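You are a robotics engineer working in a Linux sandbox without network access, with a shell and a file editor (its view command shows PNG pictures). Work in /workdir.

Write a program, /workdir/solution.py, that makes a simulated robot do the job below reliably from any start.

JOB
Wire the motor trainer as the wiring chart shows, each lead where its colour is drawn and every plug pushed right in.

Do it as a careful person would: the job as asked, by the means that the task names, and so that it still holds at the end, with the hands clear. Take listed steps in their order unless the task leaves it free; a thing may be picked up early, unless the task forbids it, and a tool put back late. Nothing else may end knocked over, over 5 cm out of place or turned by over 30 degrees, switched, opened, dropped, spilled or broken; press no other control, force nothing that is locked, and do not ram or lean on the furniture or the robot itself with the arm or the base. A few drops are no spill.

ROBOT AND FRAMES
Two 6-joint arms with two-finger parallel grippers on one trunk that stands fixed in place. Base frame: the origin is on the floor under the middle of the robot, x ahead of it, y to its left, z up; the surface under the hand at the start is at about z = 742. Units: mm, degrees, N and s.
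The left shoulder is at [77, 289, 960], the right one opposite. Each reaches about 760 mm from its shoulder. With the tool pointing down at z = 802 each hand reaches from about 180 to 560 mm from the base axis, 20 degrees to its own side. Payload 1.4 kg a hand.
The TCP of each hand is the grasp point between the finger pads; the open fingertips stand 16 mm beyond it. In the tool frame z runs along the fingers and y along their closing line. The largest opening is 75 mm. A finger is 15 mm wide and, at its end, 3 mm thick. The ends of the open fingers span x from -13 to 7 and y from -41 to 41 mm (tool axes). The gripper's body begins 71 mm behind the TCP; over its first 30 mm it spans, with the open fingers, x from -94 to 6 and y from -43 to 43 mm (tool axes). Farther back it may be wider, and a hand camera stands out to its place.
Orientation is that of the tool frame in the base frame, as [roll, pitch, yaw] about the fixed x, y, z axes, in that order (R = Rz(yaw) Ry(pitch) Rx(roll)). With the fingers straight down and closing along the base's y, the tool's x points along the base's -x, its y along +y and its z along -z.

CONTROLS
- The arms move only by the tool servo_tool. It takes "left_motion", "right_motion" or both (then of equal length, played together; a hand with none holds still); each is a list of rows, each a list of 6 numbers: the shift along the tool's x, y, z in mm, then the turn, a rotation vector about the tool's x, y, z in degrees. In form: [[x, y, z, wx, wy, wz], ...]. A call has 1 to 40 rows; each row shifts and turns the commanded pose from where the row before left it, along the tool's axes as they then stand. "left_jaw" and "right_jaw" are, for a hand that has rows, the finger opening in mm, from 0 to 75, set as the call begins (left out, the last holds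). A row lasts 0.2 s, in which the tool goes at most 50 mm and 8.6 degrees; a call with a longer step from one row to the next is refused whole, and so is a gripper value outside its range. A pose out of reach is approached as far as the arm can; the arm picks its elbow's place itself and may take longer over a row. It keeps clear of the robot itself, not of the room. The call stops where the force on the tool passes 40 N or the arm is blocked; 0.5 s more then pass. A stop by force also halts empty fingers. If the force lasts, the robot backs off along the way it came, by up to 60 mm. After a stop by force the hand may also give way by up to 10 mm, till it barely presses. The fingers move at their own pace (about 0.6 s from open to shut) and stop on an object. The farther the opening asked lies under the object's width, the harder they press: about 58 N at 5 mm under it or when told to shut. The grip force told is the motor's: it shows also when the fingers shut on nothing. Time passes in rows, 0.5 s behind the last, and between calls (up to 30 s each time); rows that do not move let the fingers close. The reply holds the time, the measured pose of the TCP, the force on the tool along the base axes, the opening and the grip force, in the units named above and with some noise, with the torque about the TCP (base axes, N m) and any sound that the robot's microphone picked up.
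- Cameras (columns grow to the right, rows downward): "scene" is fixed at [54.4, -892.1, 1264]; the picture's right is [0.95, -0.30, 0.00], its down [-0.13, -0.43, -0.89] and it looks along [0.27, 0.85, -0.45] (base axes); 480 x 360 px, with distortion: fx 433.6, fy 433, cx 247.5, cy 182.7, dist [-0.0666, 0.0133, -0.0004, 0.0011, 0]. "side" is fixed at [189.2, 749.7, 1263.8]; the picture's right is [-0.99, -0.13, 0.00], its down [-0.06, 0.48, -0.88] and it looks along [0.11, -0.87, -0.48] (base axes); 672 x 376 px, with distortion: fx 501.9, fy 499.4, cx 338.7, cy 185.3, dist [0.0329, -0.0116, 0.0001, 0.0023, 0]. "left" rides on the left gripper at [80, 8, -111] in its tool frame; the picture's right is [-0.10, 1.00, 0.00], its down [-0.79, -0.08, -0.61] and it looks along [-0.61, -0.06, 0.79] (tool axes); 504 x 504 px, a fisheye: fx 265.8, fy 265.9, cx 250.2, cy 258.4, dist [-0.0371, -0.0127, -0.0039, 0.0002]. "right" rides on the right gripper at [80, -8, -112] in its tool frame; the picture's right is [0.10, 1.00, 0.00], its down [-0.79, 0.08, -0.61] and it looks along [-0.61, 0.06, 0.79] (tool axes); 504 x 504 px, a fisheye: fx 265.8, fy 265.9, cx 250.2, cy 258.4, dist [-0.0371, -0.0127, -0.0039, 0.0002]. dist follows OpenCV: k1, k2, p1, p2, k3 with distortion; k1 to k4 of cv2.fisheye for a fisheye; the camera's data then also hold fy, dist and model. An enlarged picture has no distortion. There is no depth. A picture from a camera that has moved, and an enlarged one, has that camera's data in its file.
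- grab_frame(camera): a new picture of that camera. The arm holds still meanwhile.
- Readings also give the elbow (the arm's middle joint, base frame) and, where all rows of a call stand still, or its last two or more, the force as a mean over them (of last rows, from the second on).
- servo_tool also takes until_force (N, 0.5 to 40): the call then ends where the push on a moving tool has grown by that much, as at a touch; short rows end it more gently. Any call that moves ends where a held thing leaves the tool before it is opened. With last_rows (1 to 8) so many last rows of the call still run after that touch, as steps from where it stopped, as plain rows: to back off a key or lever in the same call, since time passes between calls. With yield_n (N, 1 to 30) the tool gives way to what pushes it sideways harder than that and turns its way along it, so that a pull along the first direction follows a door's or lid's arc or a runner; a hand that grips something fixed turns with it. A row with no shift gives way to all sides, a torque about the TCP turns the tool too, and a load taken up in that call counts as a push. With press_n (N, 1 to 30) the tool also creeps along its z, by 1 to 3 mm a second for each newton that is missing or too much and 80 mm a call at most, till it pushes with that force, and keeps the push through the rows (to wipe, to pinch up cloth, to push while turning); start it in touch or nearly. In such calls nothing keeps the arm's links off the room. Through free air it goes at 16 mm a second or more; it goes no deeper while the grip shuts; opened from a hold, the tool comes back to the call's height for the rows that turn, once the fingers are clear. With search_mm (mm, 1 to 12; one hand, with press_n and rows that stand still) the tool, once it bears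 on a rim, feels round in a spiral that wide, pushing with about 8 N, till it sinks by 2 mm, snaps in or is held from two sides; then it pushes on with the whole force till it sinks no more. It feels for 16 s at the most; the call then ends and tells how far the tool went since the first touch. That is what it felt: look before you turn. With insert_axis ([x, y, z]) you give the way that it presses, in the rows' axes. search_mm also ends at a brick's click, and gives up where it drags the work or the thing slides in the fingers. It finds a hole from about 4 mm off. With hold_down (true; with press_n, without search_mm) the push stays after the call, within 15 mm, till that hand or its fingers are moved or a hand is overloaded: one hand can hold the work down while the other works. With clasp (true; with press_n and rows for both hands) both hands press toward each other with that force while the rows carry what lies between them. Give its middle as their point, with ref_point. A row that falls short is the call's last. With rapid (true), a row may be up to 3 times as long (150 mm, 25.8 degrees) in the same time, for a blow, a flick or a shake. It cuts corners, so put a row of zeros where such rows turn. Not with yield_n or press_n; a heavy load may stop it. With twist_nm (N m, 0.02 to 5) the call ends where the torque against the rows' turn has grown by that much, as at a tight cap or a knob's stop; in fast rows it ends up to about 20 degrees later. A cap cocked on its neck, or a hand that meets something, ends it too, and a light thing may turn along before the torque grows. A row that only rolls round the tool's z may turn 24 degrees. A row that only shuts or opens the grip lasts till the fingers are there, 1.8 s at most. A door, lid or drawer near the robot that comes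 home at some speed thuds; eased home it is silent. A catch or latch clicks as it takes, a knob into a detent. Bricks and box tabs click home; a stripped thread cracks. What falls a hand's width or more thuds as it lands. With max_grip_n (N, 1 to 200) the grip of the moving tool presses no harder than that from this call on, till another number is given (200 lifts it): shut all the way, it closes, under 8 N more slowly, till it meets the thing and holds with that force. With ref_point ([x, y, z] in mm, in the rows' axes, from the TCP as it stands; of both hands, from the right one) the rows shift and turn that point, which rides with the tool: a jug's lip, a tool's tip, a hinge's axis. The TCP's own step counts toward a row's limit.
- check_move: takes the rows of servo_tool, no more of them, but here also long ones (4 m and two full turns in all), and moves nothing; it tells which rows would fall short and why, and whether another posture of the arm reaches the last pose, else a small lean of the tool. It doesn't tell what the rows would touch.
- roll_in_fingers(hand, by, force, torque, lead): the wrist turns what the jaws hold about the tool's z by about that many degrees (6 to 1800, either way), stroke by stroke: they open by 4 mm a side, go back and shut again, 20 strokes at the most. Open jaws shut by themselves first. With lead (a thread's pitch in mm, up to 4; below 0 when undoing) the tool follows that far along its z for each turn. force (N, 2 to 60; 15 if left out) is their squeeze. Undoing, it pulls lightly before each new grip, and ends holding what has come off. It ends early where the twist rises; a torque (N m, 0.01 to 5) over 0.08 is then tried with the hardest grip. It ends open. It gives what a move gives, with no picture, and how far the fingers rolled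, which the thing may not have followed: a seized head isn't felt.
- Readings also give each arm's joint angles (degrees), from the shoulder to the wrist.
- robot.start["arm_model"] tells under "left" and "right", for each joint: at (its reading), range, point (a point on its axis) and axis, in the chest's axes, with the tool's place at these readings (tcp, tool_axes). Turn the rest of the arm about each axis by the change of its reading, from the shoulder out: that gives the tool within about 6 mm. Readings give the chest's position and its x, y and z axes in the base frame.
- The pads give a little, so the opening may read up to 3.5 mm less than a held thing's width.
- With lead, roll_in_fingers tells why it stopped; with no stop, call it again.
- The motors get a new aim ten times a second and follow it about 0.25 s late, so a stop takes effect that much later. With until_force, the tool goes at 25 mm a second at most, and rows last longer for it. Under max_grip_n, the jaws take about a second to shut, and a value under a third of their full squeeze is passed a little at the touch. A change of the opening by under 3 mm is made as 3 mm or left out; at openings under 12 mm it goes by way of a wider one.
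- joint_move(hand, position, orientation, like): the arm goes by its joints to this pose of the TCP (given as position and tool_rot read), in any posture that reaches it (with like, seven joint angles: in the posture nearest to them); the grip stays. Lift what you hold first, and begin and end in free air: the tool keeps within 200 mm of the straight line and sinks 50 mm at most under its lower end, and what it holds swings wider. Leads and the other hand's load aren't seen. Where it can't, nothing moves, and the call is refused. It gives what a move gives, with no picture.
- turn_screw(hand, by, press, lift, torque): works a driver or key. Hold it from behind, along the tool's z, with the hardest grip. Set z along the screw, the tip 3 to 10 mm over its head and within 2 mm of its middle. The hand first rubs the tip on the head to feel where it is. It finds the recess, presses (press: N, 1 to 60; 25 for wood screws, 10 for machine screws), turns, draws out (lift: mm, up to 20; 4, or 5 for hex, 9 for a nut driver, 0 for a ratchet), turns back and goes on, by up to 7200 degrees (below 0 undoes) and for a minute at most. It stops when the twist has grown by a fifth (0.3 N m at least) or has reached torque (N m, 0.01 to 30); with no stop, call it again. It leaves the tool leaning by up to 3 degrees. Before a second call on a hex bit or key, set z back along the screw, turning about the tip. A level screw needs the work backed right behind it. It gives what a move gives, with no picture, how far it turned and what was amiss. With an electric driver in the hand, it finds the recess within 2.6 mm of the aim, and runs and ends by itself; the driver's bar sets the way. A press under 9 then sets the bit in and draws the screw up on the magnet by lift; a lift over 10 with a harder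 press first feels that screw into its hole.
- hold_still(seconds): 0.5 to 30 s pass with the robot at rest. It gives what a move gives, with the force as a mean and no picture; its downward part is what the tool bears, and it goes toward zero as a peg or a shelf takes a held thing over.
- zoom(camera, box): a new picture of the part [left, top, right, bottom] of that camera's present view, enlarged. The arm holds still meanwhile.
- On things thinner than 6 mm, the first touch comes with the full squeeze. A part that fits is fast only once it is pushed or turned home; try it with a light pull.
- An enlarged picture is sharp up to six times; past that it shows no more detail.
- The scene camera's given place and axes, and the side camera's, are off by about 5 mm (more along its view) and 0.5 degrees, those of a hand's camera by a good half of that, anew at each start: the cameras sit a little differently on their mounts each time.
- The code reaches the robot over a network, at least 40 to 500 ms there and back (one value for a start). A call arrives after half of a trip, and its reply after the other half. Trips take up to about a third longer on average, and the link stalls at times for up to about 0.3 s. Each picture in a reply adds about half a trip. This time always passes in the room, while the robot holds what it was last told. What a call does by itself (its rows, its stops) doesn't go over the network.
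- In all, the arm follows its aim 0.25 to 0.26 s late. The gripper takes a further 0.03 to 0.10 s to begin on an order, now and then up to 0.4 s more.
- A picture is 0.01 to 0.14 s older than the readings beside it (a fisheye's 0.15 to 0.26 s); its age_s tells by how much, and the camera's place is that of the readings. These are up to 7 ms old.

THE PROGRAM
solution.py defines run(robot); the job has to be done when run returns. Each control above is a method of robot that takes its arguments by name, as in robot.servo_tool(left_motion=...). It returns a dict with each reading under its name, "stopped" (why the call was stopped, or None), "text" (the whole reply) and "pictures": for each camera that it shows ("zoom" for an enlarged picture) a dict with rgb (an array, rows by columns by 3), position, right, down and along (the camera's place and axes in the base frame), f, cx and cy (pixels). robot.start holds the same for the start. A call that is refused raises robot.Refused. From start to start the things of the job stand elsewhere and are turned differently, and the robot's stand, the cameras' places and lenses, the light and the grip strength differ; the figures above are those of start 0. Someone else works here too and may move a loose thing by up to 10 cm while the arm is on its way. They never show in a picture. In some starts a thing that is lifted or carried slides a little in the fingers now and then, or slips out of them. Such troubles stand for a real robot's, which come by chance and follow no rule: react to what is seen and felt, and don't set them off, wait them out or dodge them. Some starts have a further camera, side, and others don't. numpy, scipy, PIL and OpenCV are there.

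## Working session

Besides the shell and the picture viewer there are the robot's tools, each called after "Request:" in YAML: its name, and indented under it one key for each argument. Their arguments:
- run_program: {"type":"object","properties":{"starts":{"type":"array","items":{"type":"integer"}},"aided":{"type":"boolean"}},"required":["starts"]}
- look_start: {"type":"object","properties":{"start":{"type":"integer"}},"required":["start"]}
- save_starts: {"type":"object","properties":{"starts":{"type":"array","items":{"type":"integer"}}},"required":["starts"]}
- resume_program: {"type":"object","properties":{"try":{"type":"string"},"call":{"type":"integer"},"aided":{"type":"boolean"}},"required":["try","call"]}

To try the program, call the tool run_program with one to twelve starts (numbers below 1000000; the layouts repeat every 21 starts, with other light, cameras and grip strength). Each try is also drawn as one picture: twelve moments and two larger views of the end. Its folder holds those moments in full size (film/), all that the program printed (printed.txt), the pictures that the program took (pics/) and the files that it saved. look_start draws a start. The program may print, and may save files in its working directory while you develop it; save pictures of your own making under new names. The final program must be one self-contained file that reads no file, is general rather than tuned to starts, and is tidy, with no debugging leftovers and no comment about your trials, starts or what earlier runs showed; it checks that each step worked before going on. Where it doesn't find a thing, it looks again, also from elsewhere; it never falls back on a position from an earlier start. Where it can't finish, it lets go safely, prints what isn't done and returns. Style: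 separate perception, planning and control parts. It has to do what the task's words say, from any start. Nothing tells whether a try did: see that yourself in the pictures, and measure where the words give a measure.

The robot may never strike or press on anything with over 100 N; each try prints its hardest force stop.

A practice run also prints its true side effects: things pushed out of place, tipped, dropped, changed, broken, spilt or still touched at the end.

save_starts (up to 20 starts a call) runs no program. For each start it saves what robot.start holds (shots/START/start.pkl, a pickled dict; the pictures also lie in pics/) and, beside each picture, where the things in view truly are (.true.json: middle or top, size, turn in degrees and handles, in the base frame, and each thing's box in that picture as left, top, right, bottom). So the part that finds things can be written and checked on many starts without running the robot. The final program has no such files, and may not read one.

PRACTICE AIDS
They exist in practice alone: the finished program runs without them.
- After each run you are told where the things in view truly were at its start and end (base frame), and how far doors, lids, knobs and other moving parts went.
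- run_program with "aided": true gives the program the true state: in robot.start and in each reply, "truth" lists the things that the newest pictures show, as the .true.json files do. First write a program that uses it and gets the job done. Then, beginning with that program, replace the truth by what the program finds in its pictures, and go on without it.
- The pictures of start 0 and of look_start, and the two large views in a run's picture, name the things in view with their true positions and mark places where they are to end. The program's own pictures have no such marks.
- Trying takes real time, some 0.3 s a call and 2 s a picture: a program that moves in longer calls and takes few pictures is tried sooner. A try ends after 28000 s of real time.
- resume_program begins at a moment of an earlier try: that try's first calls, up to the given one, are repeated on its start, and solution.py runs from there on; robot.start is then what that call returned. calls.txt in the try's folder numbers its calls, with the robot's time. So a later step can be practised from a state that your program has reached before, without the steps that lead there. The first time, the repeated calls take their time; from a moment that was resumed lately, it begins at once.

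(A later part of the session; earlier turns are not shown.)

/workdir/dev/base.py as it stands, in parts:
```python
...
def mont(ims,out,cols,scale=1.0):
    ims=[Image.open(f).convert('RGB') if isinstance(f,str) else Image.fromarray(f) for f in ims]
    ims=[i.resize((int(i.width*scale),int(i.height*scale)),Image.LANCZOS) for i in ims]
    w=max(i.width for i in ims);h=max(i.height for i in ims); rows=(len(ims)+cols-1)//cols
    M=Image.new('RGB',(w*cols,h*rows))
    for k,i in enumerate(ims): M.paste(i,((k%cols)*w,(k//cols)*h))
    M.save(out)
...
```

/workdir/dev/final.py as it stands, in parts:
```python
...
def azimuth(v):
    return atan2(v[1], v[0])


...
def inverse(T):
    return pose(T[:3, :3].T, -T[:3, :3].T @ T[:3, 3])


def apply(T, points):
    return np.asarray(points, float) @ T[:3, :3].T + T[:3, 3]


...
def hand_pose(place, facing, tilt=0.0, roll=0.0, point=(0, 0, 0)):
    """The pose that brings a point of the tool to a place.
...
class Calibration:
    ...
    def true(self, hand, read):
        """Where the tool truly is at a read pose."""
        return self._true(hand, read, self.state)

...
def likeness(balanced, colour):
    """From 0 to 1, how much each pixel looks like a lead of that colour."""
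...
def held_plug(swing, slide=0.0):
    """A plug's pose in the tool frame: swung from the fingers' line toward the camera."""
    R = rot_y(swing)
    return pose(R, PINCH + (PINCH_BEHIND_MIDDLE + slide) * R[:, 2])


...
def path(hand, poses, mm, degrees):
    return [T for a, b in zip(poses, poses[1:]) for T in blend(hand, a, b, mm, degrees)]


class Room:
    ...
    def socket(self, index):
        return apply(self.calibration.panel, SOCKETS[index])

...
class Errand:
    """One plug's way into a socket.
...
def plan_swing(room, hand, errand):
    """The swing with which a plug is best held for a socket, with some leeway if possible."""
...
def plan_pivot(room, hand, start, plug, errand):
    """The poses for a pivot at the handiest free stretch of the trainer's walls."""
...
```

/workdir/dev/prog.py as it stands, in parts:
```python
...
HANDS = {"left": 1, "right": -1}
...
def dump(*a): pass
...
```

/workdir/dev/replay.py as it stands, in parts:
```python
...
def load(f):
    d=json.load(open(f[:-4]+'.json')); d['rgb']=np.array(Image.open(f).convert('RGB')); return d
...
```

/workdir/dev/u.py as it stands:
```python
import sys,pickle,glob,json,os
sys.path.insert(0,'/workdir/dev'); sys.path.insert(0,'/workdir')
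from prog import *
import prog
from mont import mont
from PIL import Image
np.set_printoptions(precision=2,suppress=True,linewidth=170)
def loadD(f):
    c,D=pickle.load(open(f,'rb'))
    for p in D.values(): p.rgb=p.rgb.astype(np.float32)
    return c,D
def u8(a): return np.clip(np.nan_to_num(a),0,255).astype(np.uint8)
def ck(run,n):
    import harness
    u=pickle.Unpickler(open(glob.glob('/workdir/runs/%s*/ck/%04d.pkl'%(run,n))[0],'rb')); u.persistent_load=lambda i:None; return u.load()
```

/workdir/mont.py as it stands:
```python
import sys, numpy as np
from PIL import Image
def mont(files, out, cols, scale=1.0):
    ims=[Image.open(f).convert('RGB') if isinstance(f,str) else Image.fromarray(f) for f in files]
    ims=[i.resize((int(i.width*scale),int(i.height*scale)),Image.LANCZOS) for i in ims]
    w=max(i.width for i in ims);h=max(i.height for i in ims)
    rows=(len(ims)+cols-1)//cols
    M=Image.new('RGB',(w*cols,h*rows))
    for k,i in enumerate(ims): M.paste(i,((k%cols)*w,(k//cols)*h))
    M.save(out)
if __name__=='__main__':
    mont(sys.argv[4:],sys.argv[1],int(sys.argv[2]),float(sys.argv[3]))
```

View /workdir/v/a.png

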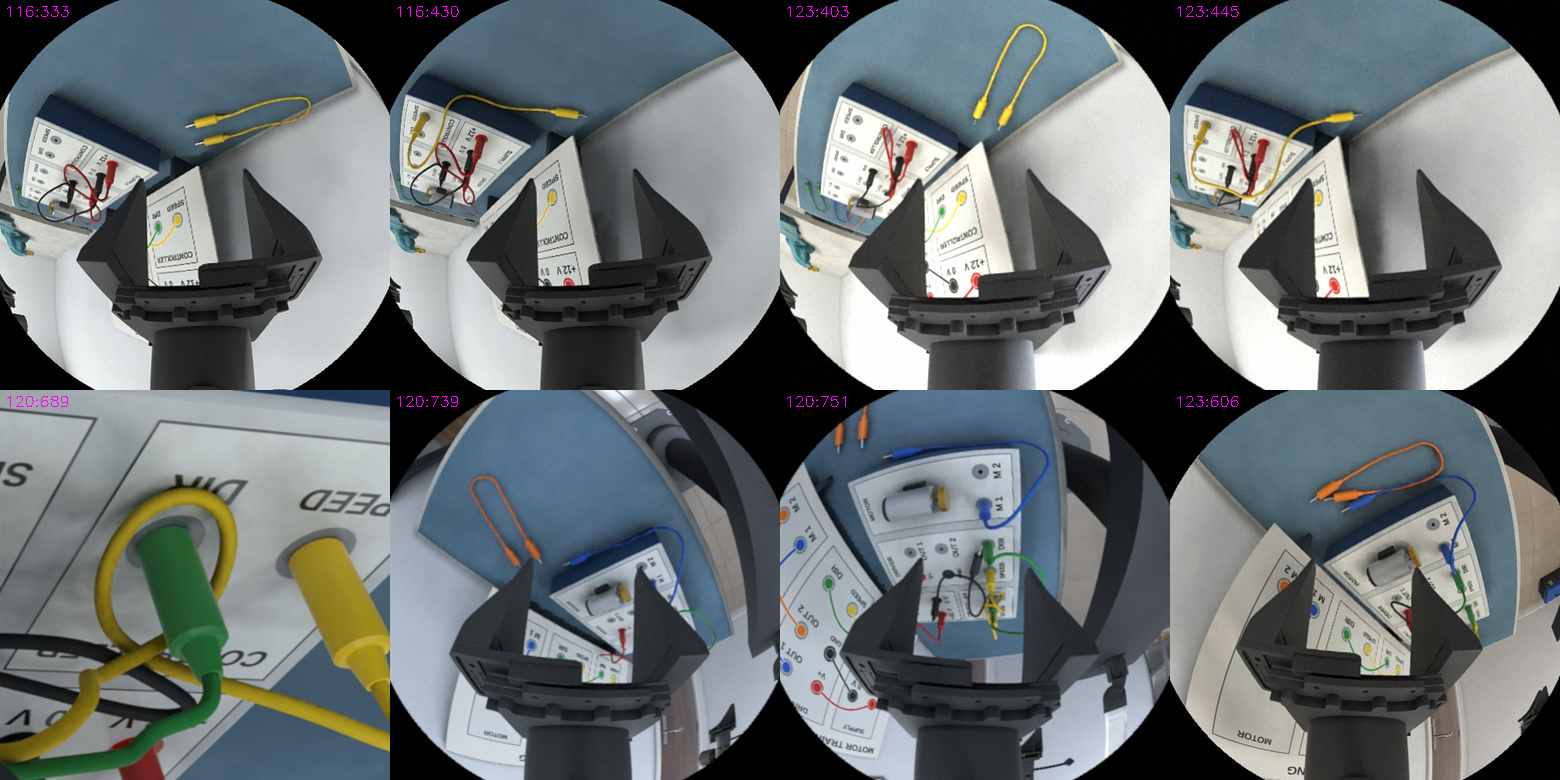

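```bash
cd /workdir && ./lg 032_start114 76 106 | grep -vE "desc|ends| held|scan|frees|grey" | cut -c1-160 | head -30; ./lg 032_start114 356 392 | grep -vE "desc|ends| held|scan|frees|grey" | cut -c1-160 | head -30; ./hp 4 390 032_start114:{78,79,82,108,203,358,380,394}
```

```text
 76 rise 0 red 1.15 0.91 0.96
 76 SEATED red 0 snap True rise 1.15 True [('T', 0.0)]
 76 == plug red t=124 {0: 'red'}
 79 pitches [(-6, 0.71), (9, 0.6), (30, 0.53), (42, 0.91)]
 79 plugs red [(([420., 79., 764.]), 101, 42)]
 79 grasp left [420.1 78.7 764.5] jaw 30.37 swing -39.89 cost 2.14 facing 86.47
 82 hover [0.4 0.8 -0.5 2.6 -2.1 -0. ] 0.3 0.96
 85 hover [0.9 -0.4 -0.9 0.3 4. 0. ] 0.72 0.82
 89 down [0. -0.3 -1.6] [1.1 -0.1 0.6]
 91 shut [-1.7 -0.1 -3.6] 11.4 51.4
 92 == picked red t=148 {0: 'red'}
 92 PIVOT -39.89 to 40 [-125. -137. 38.1]
 95 loose 11.8 7.6
 96 push 1.5 lag 5.19 [5. -0.2 -0.1 -0.2 0.7 0.3] [-4.2 0.8 -0.2]
 97 push 2.43 lag 3.68 [3.5 -0.3 -0.5 -0.3 0.6 0.3] [-1.7 -0.8 0.5]
 98 push 3.1 lag 1.86 [1.7 -0.2 -1.1 -0.2 0.5 0.3] [-3.1 1. 0.7]
 99 push 3.43 lag -14.28 [-13.3 -1.1 3.9 -0.1 -2.2 -0.7] [0.2 -1.3 0.7]
 100 push 0.86 lag -3.45 [-2.6 -1.1 2.3 0.2 0. 0.1] [1. -1.3 -0.4]
 101 push 0.24 lag -2.74 [-3. -0.6 1.5 0.2 -0.3 -0.5] [0.9 0. 1.8]
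 103 SETBACK the plug isn't between the fingers
 106 == plug red t=174 {0: 'red'}
 356 rise 1 black 0.03 0.9 0.98
 356 SEATED black 1 snap True rise 0.03 True [('T', 0.0)]
 356 == plug black t=632 {0: 'red', 1: 'black'}
 359 pitches [(-2, 0.43), (6, 0.49), (27, 0.49), (39, 0.1)]
 360 pitches [(5, 0.45), (14, 0.88), (19, 0.58), (36, 0.34)]
 360 plugs black [(([536., 92., 751.]), 26, 14)]
 360 grasp left [535.9 92.3 750.6] jaw 30.79 swing -46.04 cost 1.4 facing 18.76
 363 hover [-1.3 0.5 -0.3 1.1 0.9 -0. ] 0.91 0.95
 367 down [5.8 2.6 5.6] [-0.1 1.4 6. ]
 369 shut [2.5 3.2 -4.7] 11.2 54.7
 370 == picked black t=656 {0: 'red', 1: 'black'}
 370 PIVOT -46.04 to 32 [-100. -135.9 39.5]
 373 loose 11.8 6.3
 374 push 1.5 lag 6.04 [5.7 -1. 2.3 -0.5 1. 0.2] [-5.4 1.1 -0.4]
 375 push 2.59 lag 4.82 [4.6 -0.9 1.4 -0.4 0.8 0.1] [-2.9 -0.3 0.5]
 376 push 3.46 lag 2.38 [2.2 -1. 0.7 -0.3 0.6 -0. ] [-3.4 -0.3 1. ]
 377 push 3.88 lag -7.82 [-7.5 -1.3 1.2 0.3 -1.1 -0.6] [1.8 -2.9 -0.9]
 378 push 2.48 lag -1.96 [-0.5 -0.9 2.8 0.1 0.3 -0.1] [-0.1 -1.2 -0.2]
 379 push 2.12 lag 3.66 [6. -0.5 -0. 0.3 1.8 0.4] [-2. -0.4 -0.7]
 380 push 2.78 lag 3.32 [5.7 -0.6 0.1 0.2 1.5 0.5] [-2.9 0.1 0.3]
 381 push 3.38 lag 3.0 [5.2 -0.6 0.1 0.3 1.3 0.5] [-3.2 -0.3 0.8]
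 386 holds 8.67 for 27.2 facing -10.1 [-2.3 -0. 2. ] sure 0.85
 386 PIVOT 8.67 to 32 [-25. -132.8 30.1]
 387 STOP left stopped in row 2 (left hand): the force on the tool changed by as much as was asked; the commanded pose now lies on the row's line, as far along 
 387 SETBACK the arm met something on its way
 392 == plug black t=704 {0: 'red', 1: 'black'}
```

View /workdir/v/a.png

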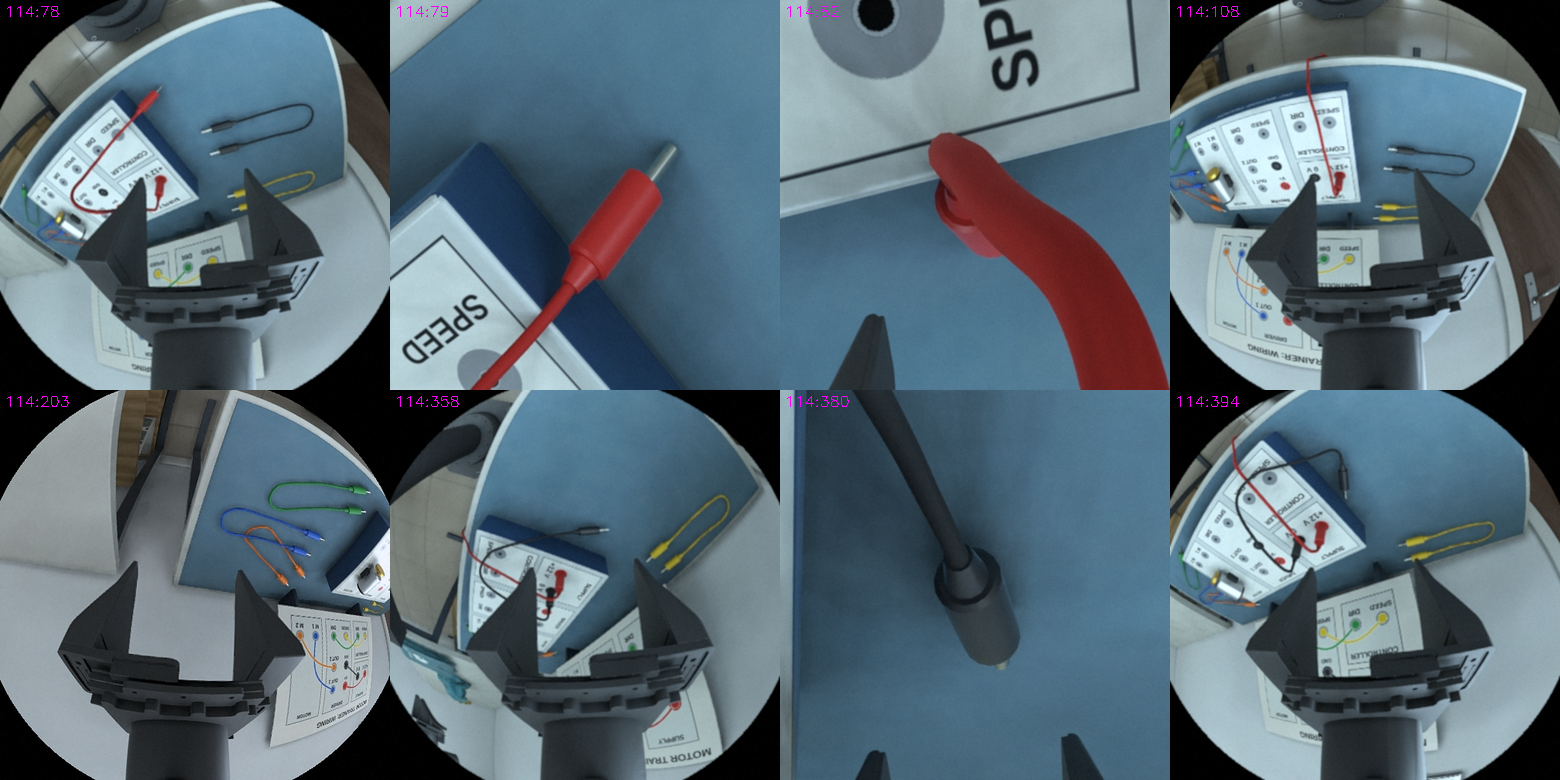

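```bash
cd /workdir && cat dev/t33.py | head -40; ls shots | tr '\n' ' '; python3 - <<'EOF'
import json,glob
for s in range(21):
    F=glob.glob('/workdir/shots/%d/pics/*.true.json'%s)+glob.glob('/workdir/shots/%d/*.true.json'%s)
    T={}
    for f in F:
        d=json.load(open(f)); d=d.get('things',d) if isinstance(d,dict) else d
        for x in d: T[x['name']]=x
    if s==0: print({k:{a:b for a,b in v.items() if a!='box'} for k,v in list(T.items())[:4]}, list(T))
EOF
```

```text
from u import *
import time
j=ck('026_start109',467); j.shifts=0
for h in j.hands.values(): h.room=j.room
plugs=[lying_plug(np.array([385,-239,756.]),0,18)]
for n in ('right','left'):
    t=time.time(); e=j.errand(n,'green',j.open_sockets('green'),plugs[0][:3,3]); print(n,e, j.room.socket(3)); print(j.plan_picks(n,plugs,'green',0), time.time()-t)
print(j.calibration.panel, j.room.chart)
0 1 10 11 12 13 14 15 16 17 18 19 2 3 4 5 6 7 8 9 {'red patch lead': {'name': 'red patch lead', 'centre': [292.0, 246.0, 745.0], 'corners': [[258.0, 180.0, 748.0], [296.0, 175.0, 748.0], [319.0, 298.0, 744.0], [289.0, 305.0, 744.0]], 'top_z': 748.0}, 'red plug': {'name': 'red plug', 'centre': [290.0, 151.0, 748.0], 'size': [12.0, 12.0, 54.0], 'yaw': 164.0, 'tilt': 90, 'foot_top_z': [742.0, 754.0]}, 'black patch lead': {'name': 'black patch lead', 'centre': [350.0, 220.0, 745.0], 'corners': [[334.0, 276.0, 744.0], [331.0, 151.0, 748.0], [370.0, 150.0, 748.0], [364.0, 272.0, 744.0]], 'top_z': 748.0}, 'black plug': {'name': 'black plug', 'centre': [371.0, 125.0, 748.0], 'size': [12.0, 12.0, 54.0], 'yaw': 2.0, 'tilt': 90, 'foot_top_z': [742.0, 754.0]}} ['red patch lead', 'red plug', 'black patch lead', 'black plug', 'yellow patch lead', 'yellow plug', 'green patch lead', 'green plug', 'blue patch lead', 'blue plug',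 'orange patch lead']
```

```bash
cd /workdir/dev && cat > t44.py <<'EOF'
from u import *
L={}
for d in sorted(glob.glob('/workdir/runs/0[23]*')):
    F=sorted(glob.glob(d+'/ck/*.pkl'))
    if not F: continue
    try:
        j=ck(os.path.basename(d),int(os.path.basename(F[0])[:4]))
        if j.room.chart is not None and not j.room.plugged: L[int(d.split('start')[1])%21]=(os.path.basename(d),int(os.path.basename(F[0])[:4]))
    except Exception as e: pass
pickle.dump(L,open('layouts.pkl','wb'))
for k in sorted(L):
    j=ck(*L[k]); P=j.calibration.panel; out=[]
    for c,(a,b) in {'red':(0,4),'black':(1,6),'yellow':(2,8),'green':(9,3),'blue':(10,5),'orange':(11,7)}.items():
        n='left' if c in('red','black','yellow') else 'right'
        for s,t in ((a,None),(b,j.room.socket(a))):
            e=Errand(c,s,t,apply(P,[-300*HANDS[n],0,-40])); e.swing=plan_swing(j.room,n,e); w='-'
            if e.swing is not None:
                w=''
                for sw in (-45,84):
                    p=plan_pivot(j.room,n,hand_pose(apply(P,[-230*HANDS[n],0,0]),-60*HANDS[n]*(sw<0)),held_plug(sw),e)
                    w+='x' if p is None else 'F' if abs(apply(inverse(P),p.away[:3,3])[1])>115 else 's'
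            out.append('%d:%s%s'%(s,e.swing,w))
    print(k,P[:2,3].round(),round(azimuth(P[:3,1])),j.room.chart[:2,3].round(),' '.join(out))
EOF
time python3 t44.py
```

```text
0 [393. -65.] 8 [ 540. -109.] 0:20sF 4:16ss 1:20sF 6:20sF 2:16ss 8:20sF 9:20ss 3:20ss 10:20ss 5:20ss 11:20ss 7:20ss
1 [332. -84.] -9 [ 499. -106.] 0:20ss 4:20ss 1:16ss 6:20ss 2:20ss 8:20ss 9:16ss 3:20ss 10:16ss 5:20ss 11:16ss 7:20ss
2 [451.  15.] -5 [600.  -3.] 0:20ss 4:20ss 1:20ss 6:20ss 2:20ss 8:20ss 9:20ss 3:24ss 10:20ss 5:24ss 11:20ss 7:16ss
3 [415. -20.] -3 [598. -57.] 0:20ss 4:20ss 1:20ss 6:20ss 2:20ss 8:20ss 9:16ss 3:20ss 10:20ss 5:20ss 11:20ss 7:20ss
4 [429. -87.] 2 [ 595. -115.] 0:20ss 4:28ss 1:20ss 6:20ss 2:20ss 8:20ss 9:20ss 3:20ss 10:20ss 5:20ss 11:20ss 7:20ss
5 [514. -24.] 8 [709. -36.] 0:20ss 4:32ss 1:24ss 6:28ss 2:20ss 8:20ss 9:20ss 3:20ss 10:20ss 5:32ss 11:20ss 7:24ss
6 [428.  19.] -6 [596.  -6.] 0:20ss 4:20ss 1:20ss 6:20ss 2:20ss 8:20ss 9:20ss 3:20ss 10:20ss 5:20ss 11:20ss 7:20ss
7 [365.  21.] 2 [552.  -6.] 0:16ss 4:20ss 1:16ss 6:20ss 2:20ss 8:16ss 9:16ss 3:20ss 10:20ss 5:20ss 11:20ss 7:20ss
8 [342. -74.] 4 [ 493. -108.] 0:20sx 4:20sx 1:20sx 6:20sx 2:16sx 8:20sx 9:20ss 3:16ss 10:20ss 5:20ss 11:20ss 7:16ss
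9 [492. -86.] 2 [ 692. -119.] 0:24ss 4:36ss 1:28ss 6:32ss 2:20ss 8:20ss 9:20ss 3:20ss 10:20ss 5:20ss 11:20ss 7:20ss
10 [337.  32.] 1 [542.   4.] 0:16ss 4:20ss 1:16ss 6:20ss 2:20ss 8:16ss 9:16ss 3:20ss 10:16ss 5:20ss 11:20ss 7:20ss
11 [504.   1.] -5 [670. -25.] 0:20ss 4:32ss 1:24ss 6:24ss 2:20ss 8:20ss 9:20ss 3:28ss 10:20ss 5:32ss 11:20ss 7:24ss
12 [304. -35.] -5 [480. -67.] 0:20ss 4:20ss 1:20ss 6:20ss 2:20ss 8:12ss 9:24ss 3:20ss 10:16ss 5:20ss 11:20ss 7:20ss
13 [435. -33.] -3 [608. -61.] 0:20ss 4:24ss 1:20ss 6:20ss 2:20ss 8:20ss 9:20ss 3:20ss 10:20ss 5:20ss 11:20ss 7:20ss
14 [382.  75.] 4 [557.  61.] 0:20ss 4:20ss 1:16ss 6:16ss 2:20ss 8:20ss 9:20ss 3:20ss 10:20ss 5:20ss 11:20ss 7:20ss
15 [394. -28.] -8 [556. -49.] 0:20ss 4:20ss 1:20ss 6:20ss 2:20ss 8:20ss 9:16ss 3:20ss 10:20ss 5:20ss 11:20ss 7:20ss
16 [457. -24.] -4 [601. -57.] 0:20ss 4:24ss 1:20ss 6:20ss 2:20ss 8:20ss 9:20ss 3:20ss 10:20ss 5:20ss 11:20ss 7:20ss
17 [450.  27.] 8 [589.   4.] 0:20ss 4:20ss 1:20ss 6:20ss 2:20ss 8:20ss 9:20ss 3:20ss 10:20ss 5:24ss 11:20ss 7:20ss
18 [515.   8.] 1 [664.   9.] 0:20ss 4:32ss 1:24ss 6:24ss 2:20ss 8:20ss 9:20ss 3:28ss 10:20ss 5:32ss 11:20ss 7:24ss
19 [353. -75.] -7 [ 493. -114.] 0:20ss 4:24ss 1:20ss 6:20ss 2:20ss 8:20ss 9:16ss 3:20ss 10:20ss 5:20ss 11:20ss 7:20ss
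20 [432. -96.] -1 [ 603. -109.] 0:20ss 4:28ss 1:20ss 6:24ss 2:20ss 8:20ss 9:20ss 3:20ss 10:20ss 5:20ss 11:20ss 7:20ss
real	0m42.081s
user	0m42.129s
sys	0m0.066s
```

```bash
cd /workdir && ./lg 032_start114 201 216 | grep -vE "desc|ends| held|grey|yellow|green|blue|orange|red" | cut -c1-220 | head -14; ./lg 032_start114 392 404 | grep -vE "desc|ends| held|grey|yellow|green|blue|orange|red" | cut -c1-220 | head -14;  ./lg 032_start120 167 196 | grep -vE "desc|ends| held|grey|yellow|green|blue|orange|red" | cut -c1-220 | head -24; ./lg 032_start123 257 268 | grep -vE "desc|ends| held|grey|yellow|green|blue|orange|red" | cut -c1-220 | head -14
```

```text
 201 scan black 748.0 [(0.69, ([512., -541.]), -158), (0.66, ([465., -542.]), -15), (0.65, ([344., -514.]), -90)]
 203 scan black 748.0 [(0.67, ([432., -611.]), -8), (0.56, ([378., -590.]), 172), (0.53, ([647., -639.]), 15), (0.51, ([375., -544.]), 38)]
 204 pitches [(-2, 0.39), (9, 0.38), (24, 0.49), (33, 0.56)]
 204 scan black 800.0 [(0.67, ([378., -548.]), 30), (0.59, ([577., -621.]), 15), (0.51, ([441., -549.]), 30), (0.5, ([381., -583.]), 180)]
 205 scan black 847.0 [(0.69, ([381., -551.]), 23), (0.6, ([513., -604.]), 15), (0.54, ([438., -552.]), 23)]
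 205 frees [(768, -61, 0.42), (764, -49, 0.47), (767, -9, 0.71), (767, -6, 0.71), (766, 18, 0.6), (764, -29, 0.56)]
 205 frees [(818, -53, 0.42), (811, -42, 0.09), (820, 18, 0.18), (829, -12, 0.16), (822, 18, 0.21), (835, 42, 0.18)]
 208 frees [(731, -29, 0.28), (732, -17, 0.32), (762, -2, 0.34), (725, 24, 0.33), (741, 32, 0.32), (739, 44, 0.29)]
 208 FREE black [(([425., -605., 767.]), 0, -6, 0.71), (([441., -609., 762.]), 1, -2, 0.34), (([436., -610., 752.]), -5, -4, 0.07)]
 208 plugs black []
 211 scan black 748.0 [(0.97, ([552., 128.]), -98), (0.94, ([510., 134.]), -98), (0.54, ([340., 75.]), 23)]
 212 pitches [(0, 0.41), (8, 0.42), (29, 0.29), (38, 0.22)]
 213 pitches [(1, 0.44), (4, 0.42), (25, 0.34), (41, 0.24)]
 213 scan black 800.0 [(0.68, ([345., 96.]), 45), (0.55, ([342., 142.]), 30)]
 394 scan black 748.0 [(0.73, ([348., -69.]), -67), (0.69, ([346., -91.]), 60), (0.66, ([499., 77.]), -30), (0.55, ([340., -113.]), 53)]
 395 pitches [(-3, 0.05), (5, 0.02), (21, 0.03), (37, 0.11)]
 396 pitches [(2, 0.08), (15, 0.1), (23, 0.06), (36, 0.05)]
 397 pitches [(1, 0.62), (18, 0.58), (23, 0.51), (35, 0.39)]
 397 scan black 800.0 [(0.79, ([358., -24.]), -67), (0.62, ([356., -47.]), 60), (0.52, ([488., -55.]), 142), (0.5, ([351., -69.]), 45)]
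 397 scan black 847.0 [(0.64, ([366., 25.]), -60)]
 397 frees [(797, -74, 0.15), (762, -61, 0.12), (761, -44, 0.11), (768, -29, 0.08), (770, 1, 0.09), (739, -18, 0.12)]
 397 frees [(764, 7, 0.08), (746, 10, 0.01), (735, 35, 0.02), (743, -57, 0.02), (770, 75, 0.07), (777, 81, 0.04)]
 397 frees [(724, -80, 0.43), (726, -61, 0.56), (717, -46, 0.43), (718, -5, 0.43), (739, 14, 0.78), (746, 26, 0.51)]
 397 plugs black []
 399 scan black 748.0 [(0.75, ([278., -23.]), -173), (0.6, ([320., -36.]), -67)]
 400 pitches [(-2, 0.01), (10, 0.02), (25, 0.13), (34, 0.06)]
 401 pitches [(6, 0.03), (16, 0.07), (22, 0.08), (34, 0.08)]
 401 scan black 800.0 [(0.68, ([302., 23.]), -173), (0.66, ([339., 21.]), 7), (0.61, ([303., 128.]), -22), (0.52, ([325., -26.]), 68)]
 167 rise 1 black -0.04 0.91 1.0
 167 SEATED black 1 snap True rise -0.04 True [('T', 0.0)]
 169 scan black 748.0 [(0.79, ([193., 25.]), -8), (0.77, ([403., 130.]), -83), (0.65, ([209., 9.]), -67), (0.54, ([205., 218.]), -67)]
 170 pitches [(-3, 0.02), (16, 0.03), (23, 0.13), (35, 0.04)]
 171 pitches [(1, 0.63), (8, 0.68), (20, 0.43), (32, 0.43)]
 172 pitches [(0, 0.08), (10, 0.07), (22, 0.07), (37, 0.04)]
 172 scan black 800.0 [(0.82, ([208., 69.]), -8), (0.77, ([217., 43.]), 68), (0.57, ([209., 219.]), 45), (0.55, ([205., 160.]), 23)]
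 172 scan black 847.0 [(0.74, ([227., 91.]), 75), (0.68, ([218., 185.]), 53), (0.59, ([222., 226.]), 60), (0.54, ([223., 113.]), 7)]
 173 frees [(681, -8, 0.66), (680, 2, 0.74), (680, 0, 0.74), (696, 13, 0.4), (692, -14, 0.4), (683, 23, 0.57)]
 173 frees [(746, -54, 0.58), (755, 47, 0.81), (755, 43, 0.83), (753, -2, 0.65), (751, -12, 0.68), (757, -21, 0.48)]
 173 frees [(761, 70, 0.05), (740, 55, 0.04), (692, 36, 0.23), (693, 45, 0.24), (701, 6, 0.17), (768, -20, 0.05)]
 173 frees [(822, -36, 0.13), (829, 6, 0.29), (855, 18, 0.29), (863, 32, 0.29), (832, 50, 0.29), (870, 65, 0.27)]
 176 frees [(757, -41, 0.36), (764, -33, 0.29), (760, -26, 0.24), (760, 16, 0.26), (768, 29, 0.3), (765, 39, 0.3)]
 176 FREE black [(([396., 137., 755.]), 60, 47, 0.81), (([404., 134., 757.]), 157, -41, 0.36), (([401., 137., 755.]), 59, 47, 0.18)]
 176 plugs black [(([396., 137., 755.]), 60, 47)]
 176 grasp left [396.3 137.2 755.2] jaw 29.96 swing -42.75 cost 1.5 facing 67.09
 179 hover [-0.7 -1.6 0.2 1.6 0.8 -0. ] 0.13 0.12
 182 hover [1.9 4.3 -0.4 -6.5 -2.4 0. ] 0.41 0.31
 185 hover [-0.4 -2.3 0.1 2.2 -1. -0. ] 0.14 0.17
 185 SETBACK the plug isn't where it was seen
 187 scan black 748.0 [(0.5, ([398., 135.]), 82)]
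 187 scan black 800.0 [(0.72, ([403., -3.]), -173)]
 188 scan black 847.0 [(0.91, ([375., -62.]), -8)]
 189 frees [(799, -32, 0.24), (824, -23, 0.27), (813, -2, 0.26), (822, 39, 0.26), (826, 42, 0.24), (824, -50, 0.29)]
 259 scan black 748.0 [(0.7, ([283., -65.]), 7), (0.54, ([242., 49.]), -75)]
 260 pitches [(2, 0.44), (15, 0.4), (22, 0.1), (33, 0.07)]
 260 scan black 800.0 [(1.0, ([284., -28.]), 7), (0.64, ([253., 68.]), -75)]
 261 scan black 847.0 [(0.76, ([287., 5.]), -8), (0.63, ([264., 84.]), -83), (0.61, ([286., 88.]), 38), (0.52, ([294., 127.]), -60)]
 262 frees [(720, -29, 0.24), (726, -14, 0.21), (754, -5, 0.22), (746, 14, 0.23), (743, 16, 0.2), (728, 29, 0.22)]
 262 frees [(789, -67, 0.1), (798, -41, 0.06), (797, -28, 0.05), (809, 1, 0.04), (821, 27, 0.07), (815, 46, 0.08)]
 262 frees [(888, -46, 0.06), (875, -26, 0.1), (876, -15, 0.04), (873, 35, 0.08), (827, 42, 0.06), (841, 61, 0.09)]
 262 plugs black []
 264 scan black 748.0 []
 264 scan black 800.0 [(1.05, ([521., 89.]), 158)]
 265 scan black 847.0 [(0.84, ([494., 116.]), -15)]
 265 frees [(825, -9, 0.5), (825, 1, 0.52), (825, -4, 0.5), (819, 42, 0.3), (825, -47, 0.32), (827, 54, 0.41)]
 268 frees [(826, -79, 0.21), (821, -55, 0.2), (827, -53, 0.24), (829, -22, 0.24), (812, 4, 0.15), (827, 18, 0.21)]
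 268 FREE black [(([509., 102., 825.]), -6, 1, 0.52), (([503., 108., 829.]), 14, -22, 0.24), (([505., 106., 831.]), -9, 5, 0.32)]
```

```bash
cd /workdir && python3 mont.py v/a.png 4 0.76 runs/032_start114/fits/0212_0.jpg runs/032_start114/fits/0213_0.jpg runs/032_start114/fits/0397_0.jpg runs/032_start120/fits/0173_8.jpg runs/032_start120/fits/0176_0.jpg runs/032_start120/fits/0179_0.jpg runs/032_start120/fits/0182_0.jpg runs/032_start123/fits/0265_0.jpg; cp v/a.png v/b.png; ./hp 3 504 032_start120:{169,187} 032_start123:259
```

```text
(no output)
```

View /workdir/v/b.png

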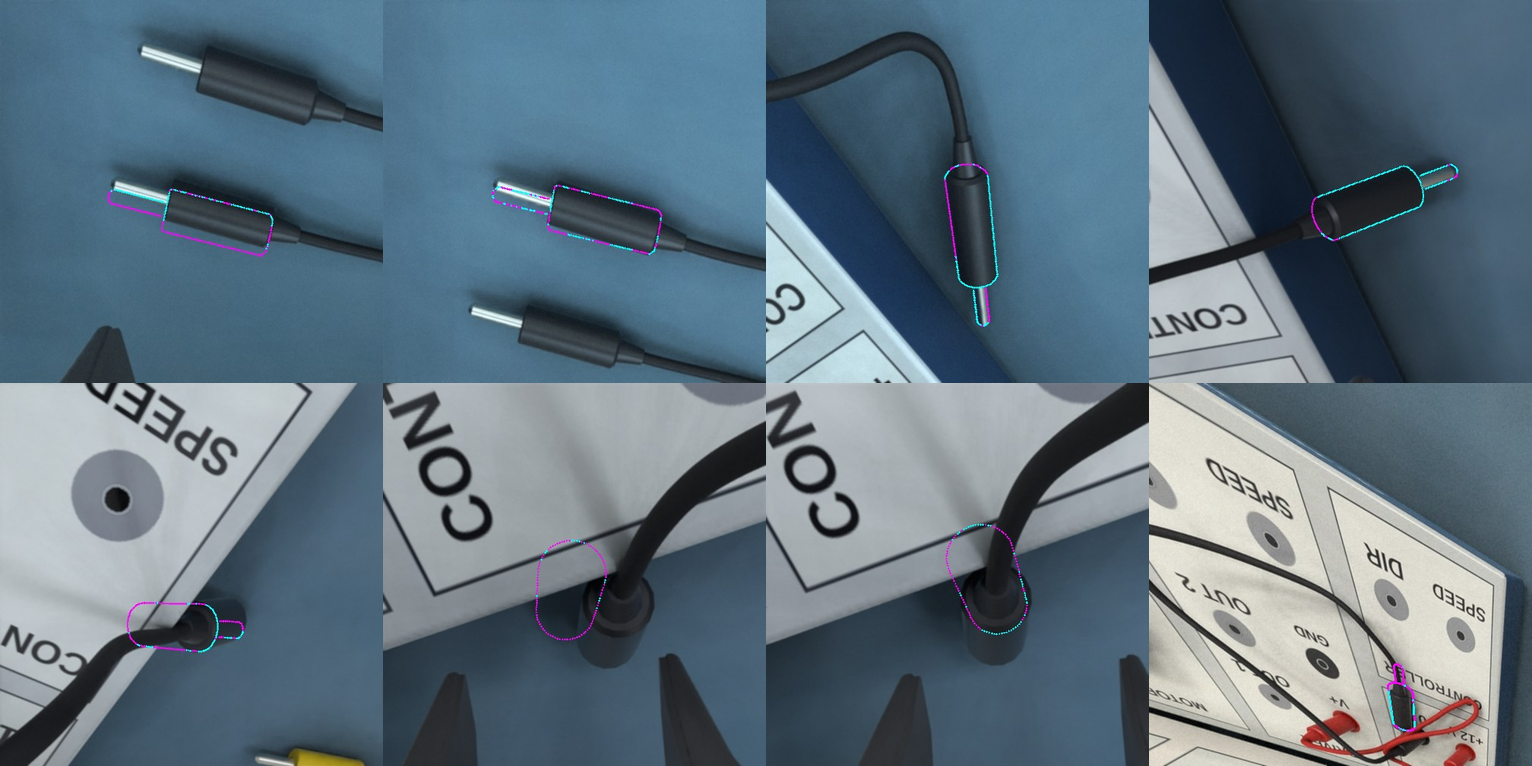

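View /workdir/v/a.png

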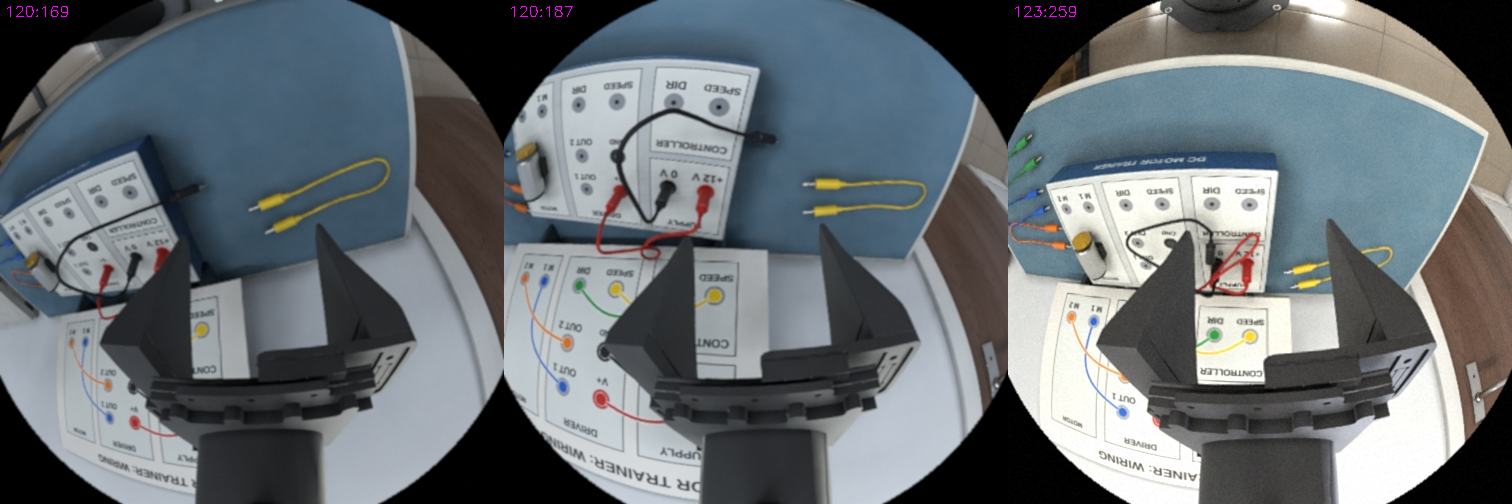

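```bash
cd /workdir/dev && cat > t45.py <<'EOF'
from u import *
ims=[]
for r,n in (('114',212),('114',397),('120',173),('120',179),('121',198),('123',265),('116',244),('124',170),('107',206),('125',183)):
    F=sorted(glob.glob('/workdir/runs/032_start%s/fits/[0-9]*.pkl'%r)); f=min(F,key=lambda f:abs(int(f[-8:-4])-n))
    p,plug=pickle.load(open(f,'rb')); p.rgb=p.rgb.astype(np.float32); b=cv2.GaussianBlur(p.rgb,(0,0),1.)/p.neutral
    L=b.sum(-1); ch=b/(L[...,None]+.01); a=likeness(b,'black')
    print(r,n,p.neutral.round(),'centre',ch[245:259,245:259].mean((0,1)).round(3),L[245:259,245:259].mean().round(2),'median',np.median(ch,(0,1)).round(3),np.median(L).round(2))
    ims+= [cv2.resize(u8(x),(250,250),interpolation=cv2.INTER_AREA) for x in (p.rgb,np.dstack([a*255]*3),np.dstack([(ch[...,2]-ch[...,0]+0.05)*700]*3))]
mont(ims,'/workdir/v/a.png',6)
EOF
python3 t45.py; grep -n "neutral" ../src/b_panel.py | head
```

```text
114 212 [126. 145. 157.] centre [0.29 0.33 0.36] 0.68 median [0.27 0.34 0.38] 2.09
114 397 [126. 145. 157.] centre [0.3  0.33 0.35] 0.76 median [0.27 0.34 0.38] 2.13
120 173 [134. 142. 152.] centre [0.37 0.33 0.3 ] 2.87 median [0.33 0.33 0.32] 1.77
120 179 [134. 142. 152.] centre [0.34 0.34 0.33] 2.83 median [0.33 0.34 0.33] 1.93
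121 198 [151. 163. 170.] centre [0.27 0.34 0.38] 1.33 median [0.27 0.34 0.38] 1.88
123 265 [173. 174. 173.] centre [0.34 0.34 0.32] 3.28 median [0.34 0.34 0.32] 3.12
116 244 [136. 141. 143.] centre [0.33 0.33 0.34] 0.88 median [0.27 0.34 0.38] 2.11
124 170 [163. 156. 152.] centre [0.27 0.34 0.38] 2.27 median [0.27 0.34 0.38] 2.71
107 206 [147. 150. 149.] centre [0.28 0.34 0.37] 0.75 median [0.27 0.34 0.38] 1.64
125 183 [152. 165. 172.] centre [0.33 0.33 0.33] 1.22 median [0.27 0.34 0.38] 2.04
14:    def __init__(self, data, neutral=(160.0, 160.0, 160.0)):
15:        self.rgb, self.neutral = np.asarray(data["rgb"], np.float32), np.array(neutral)
```

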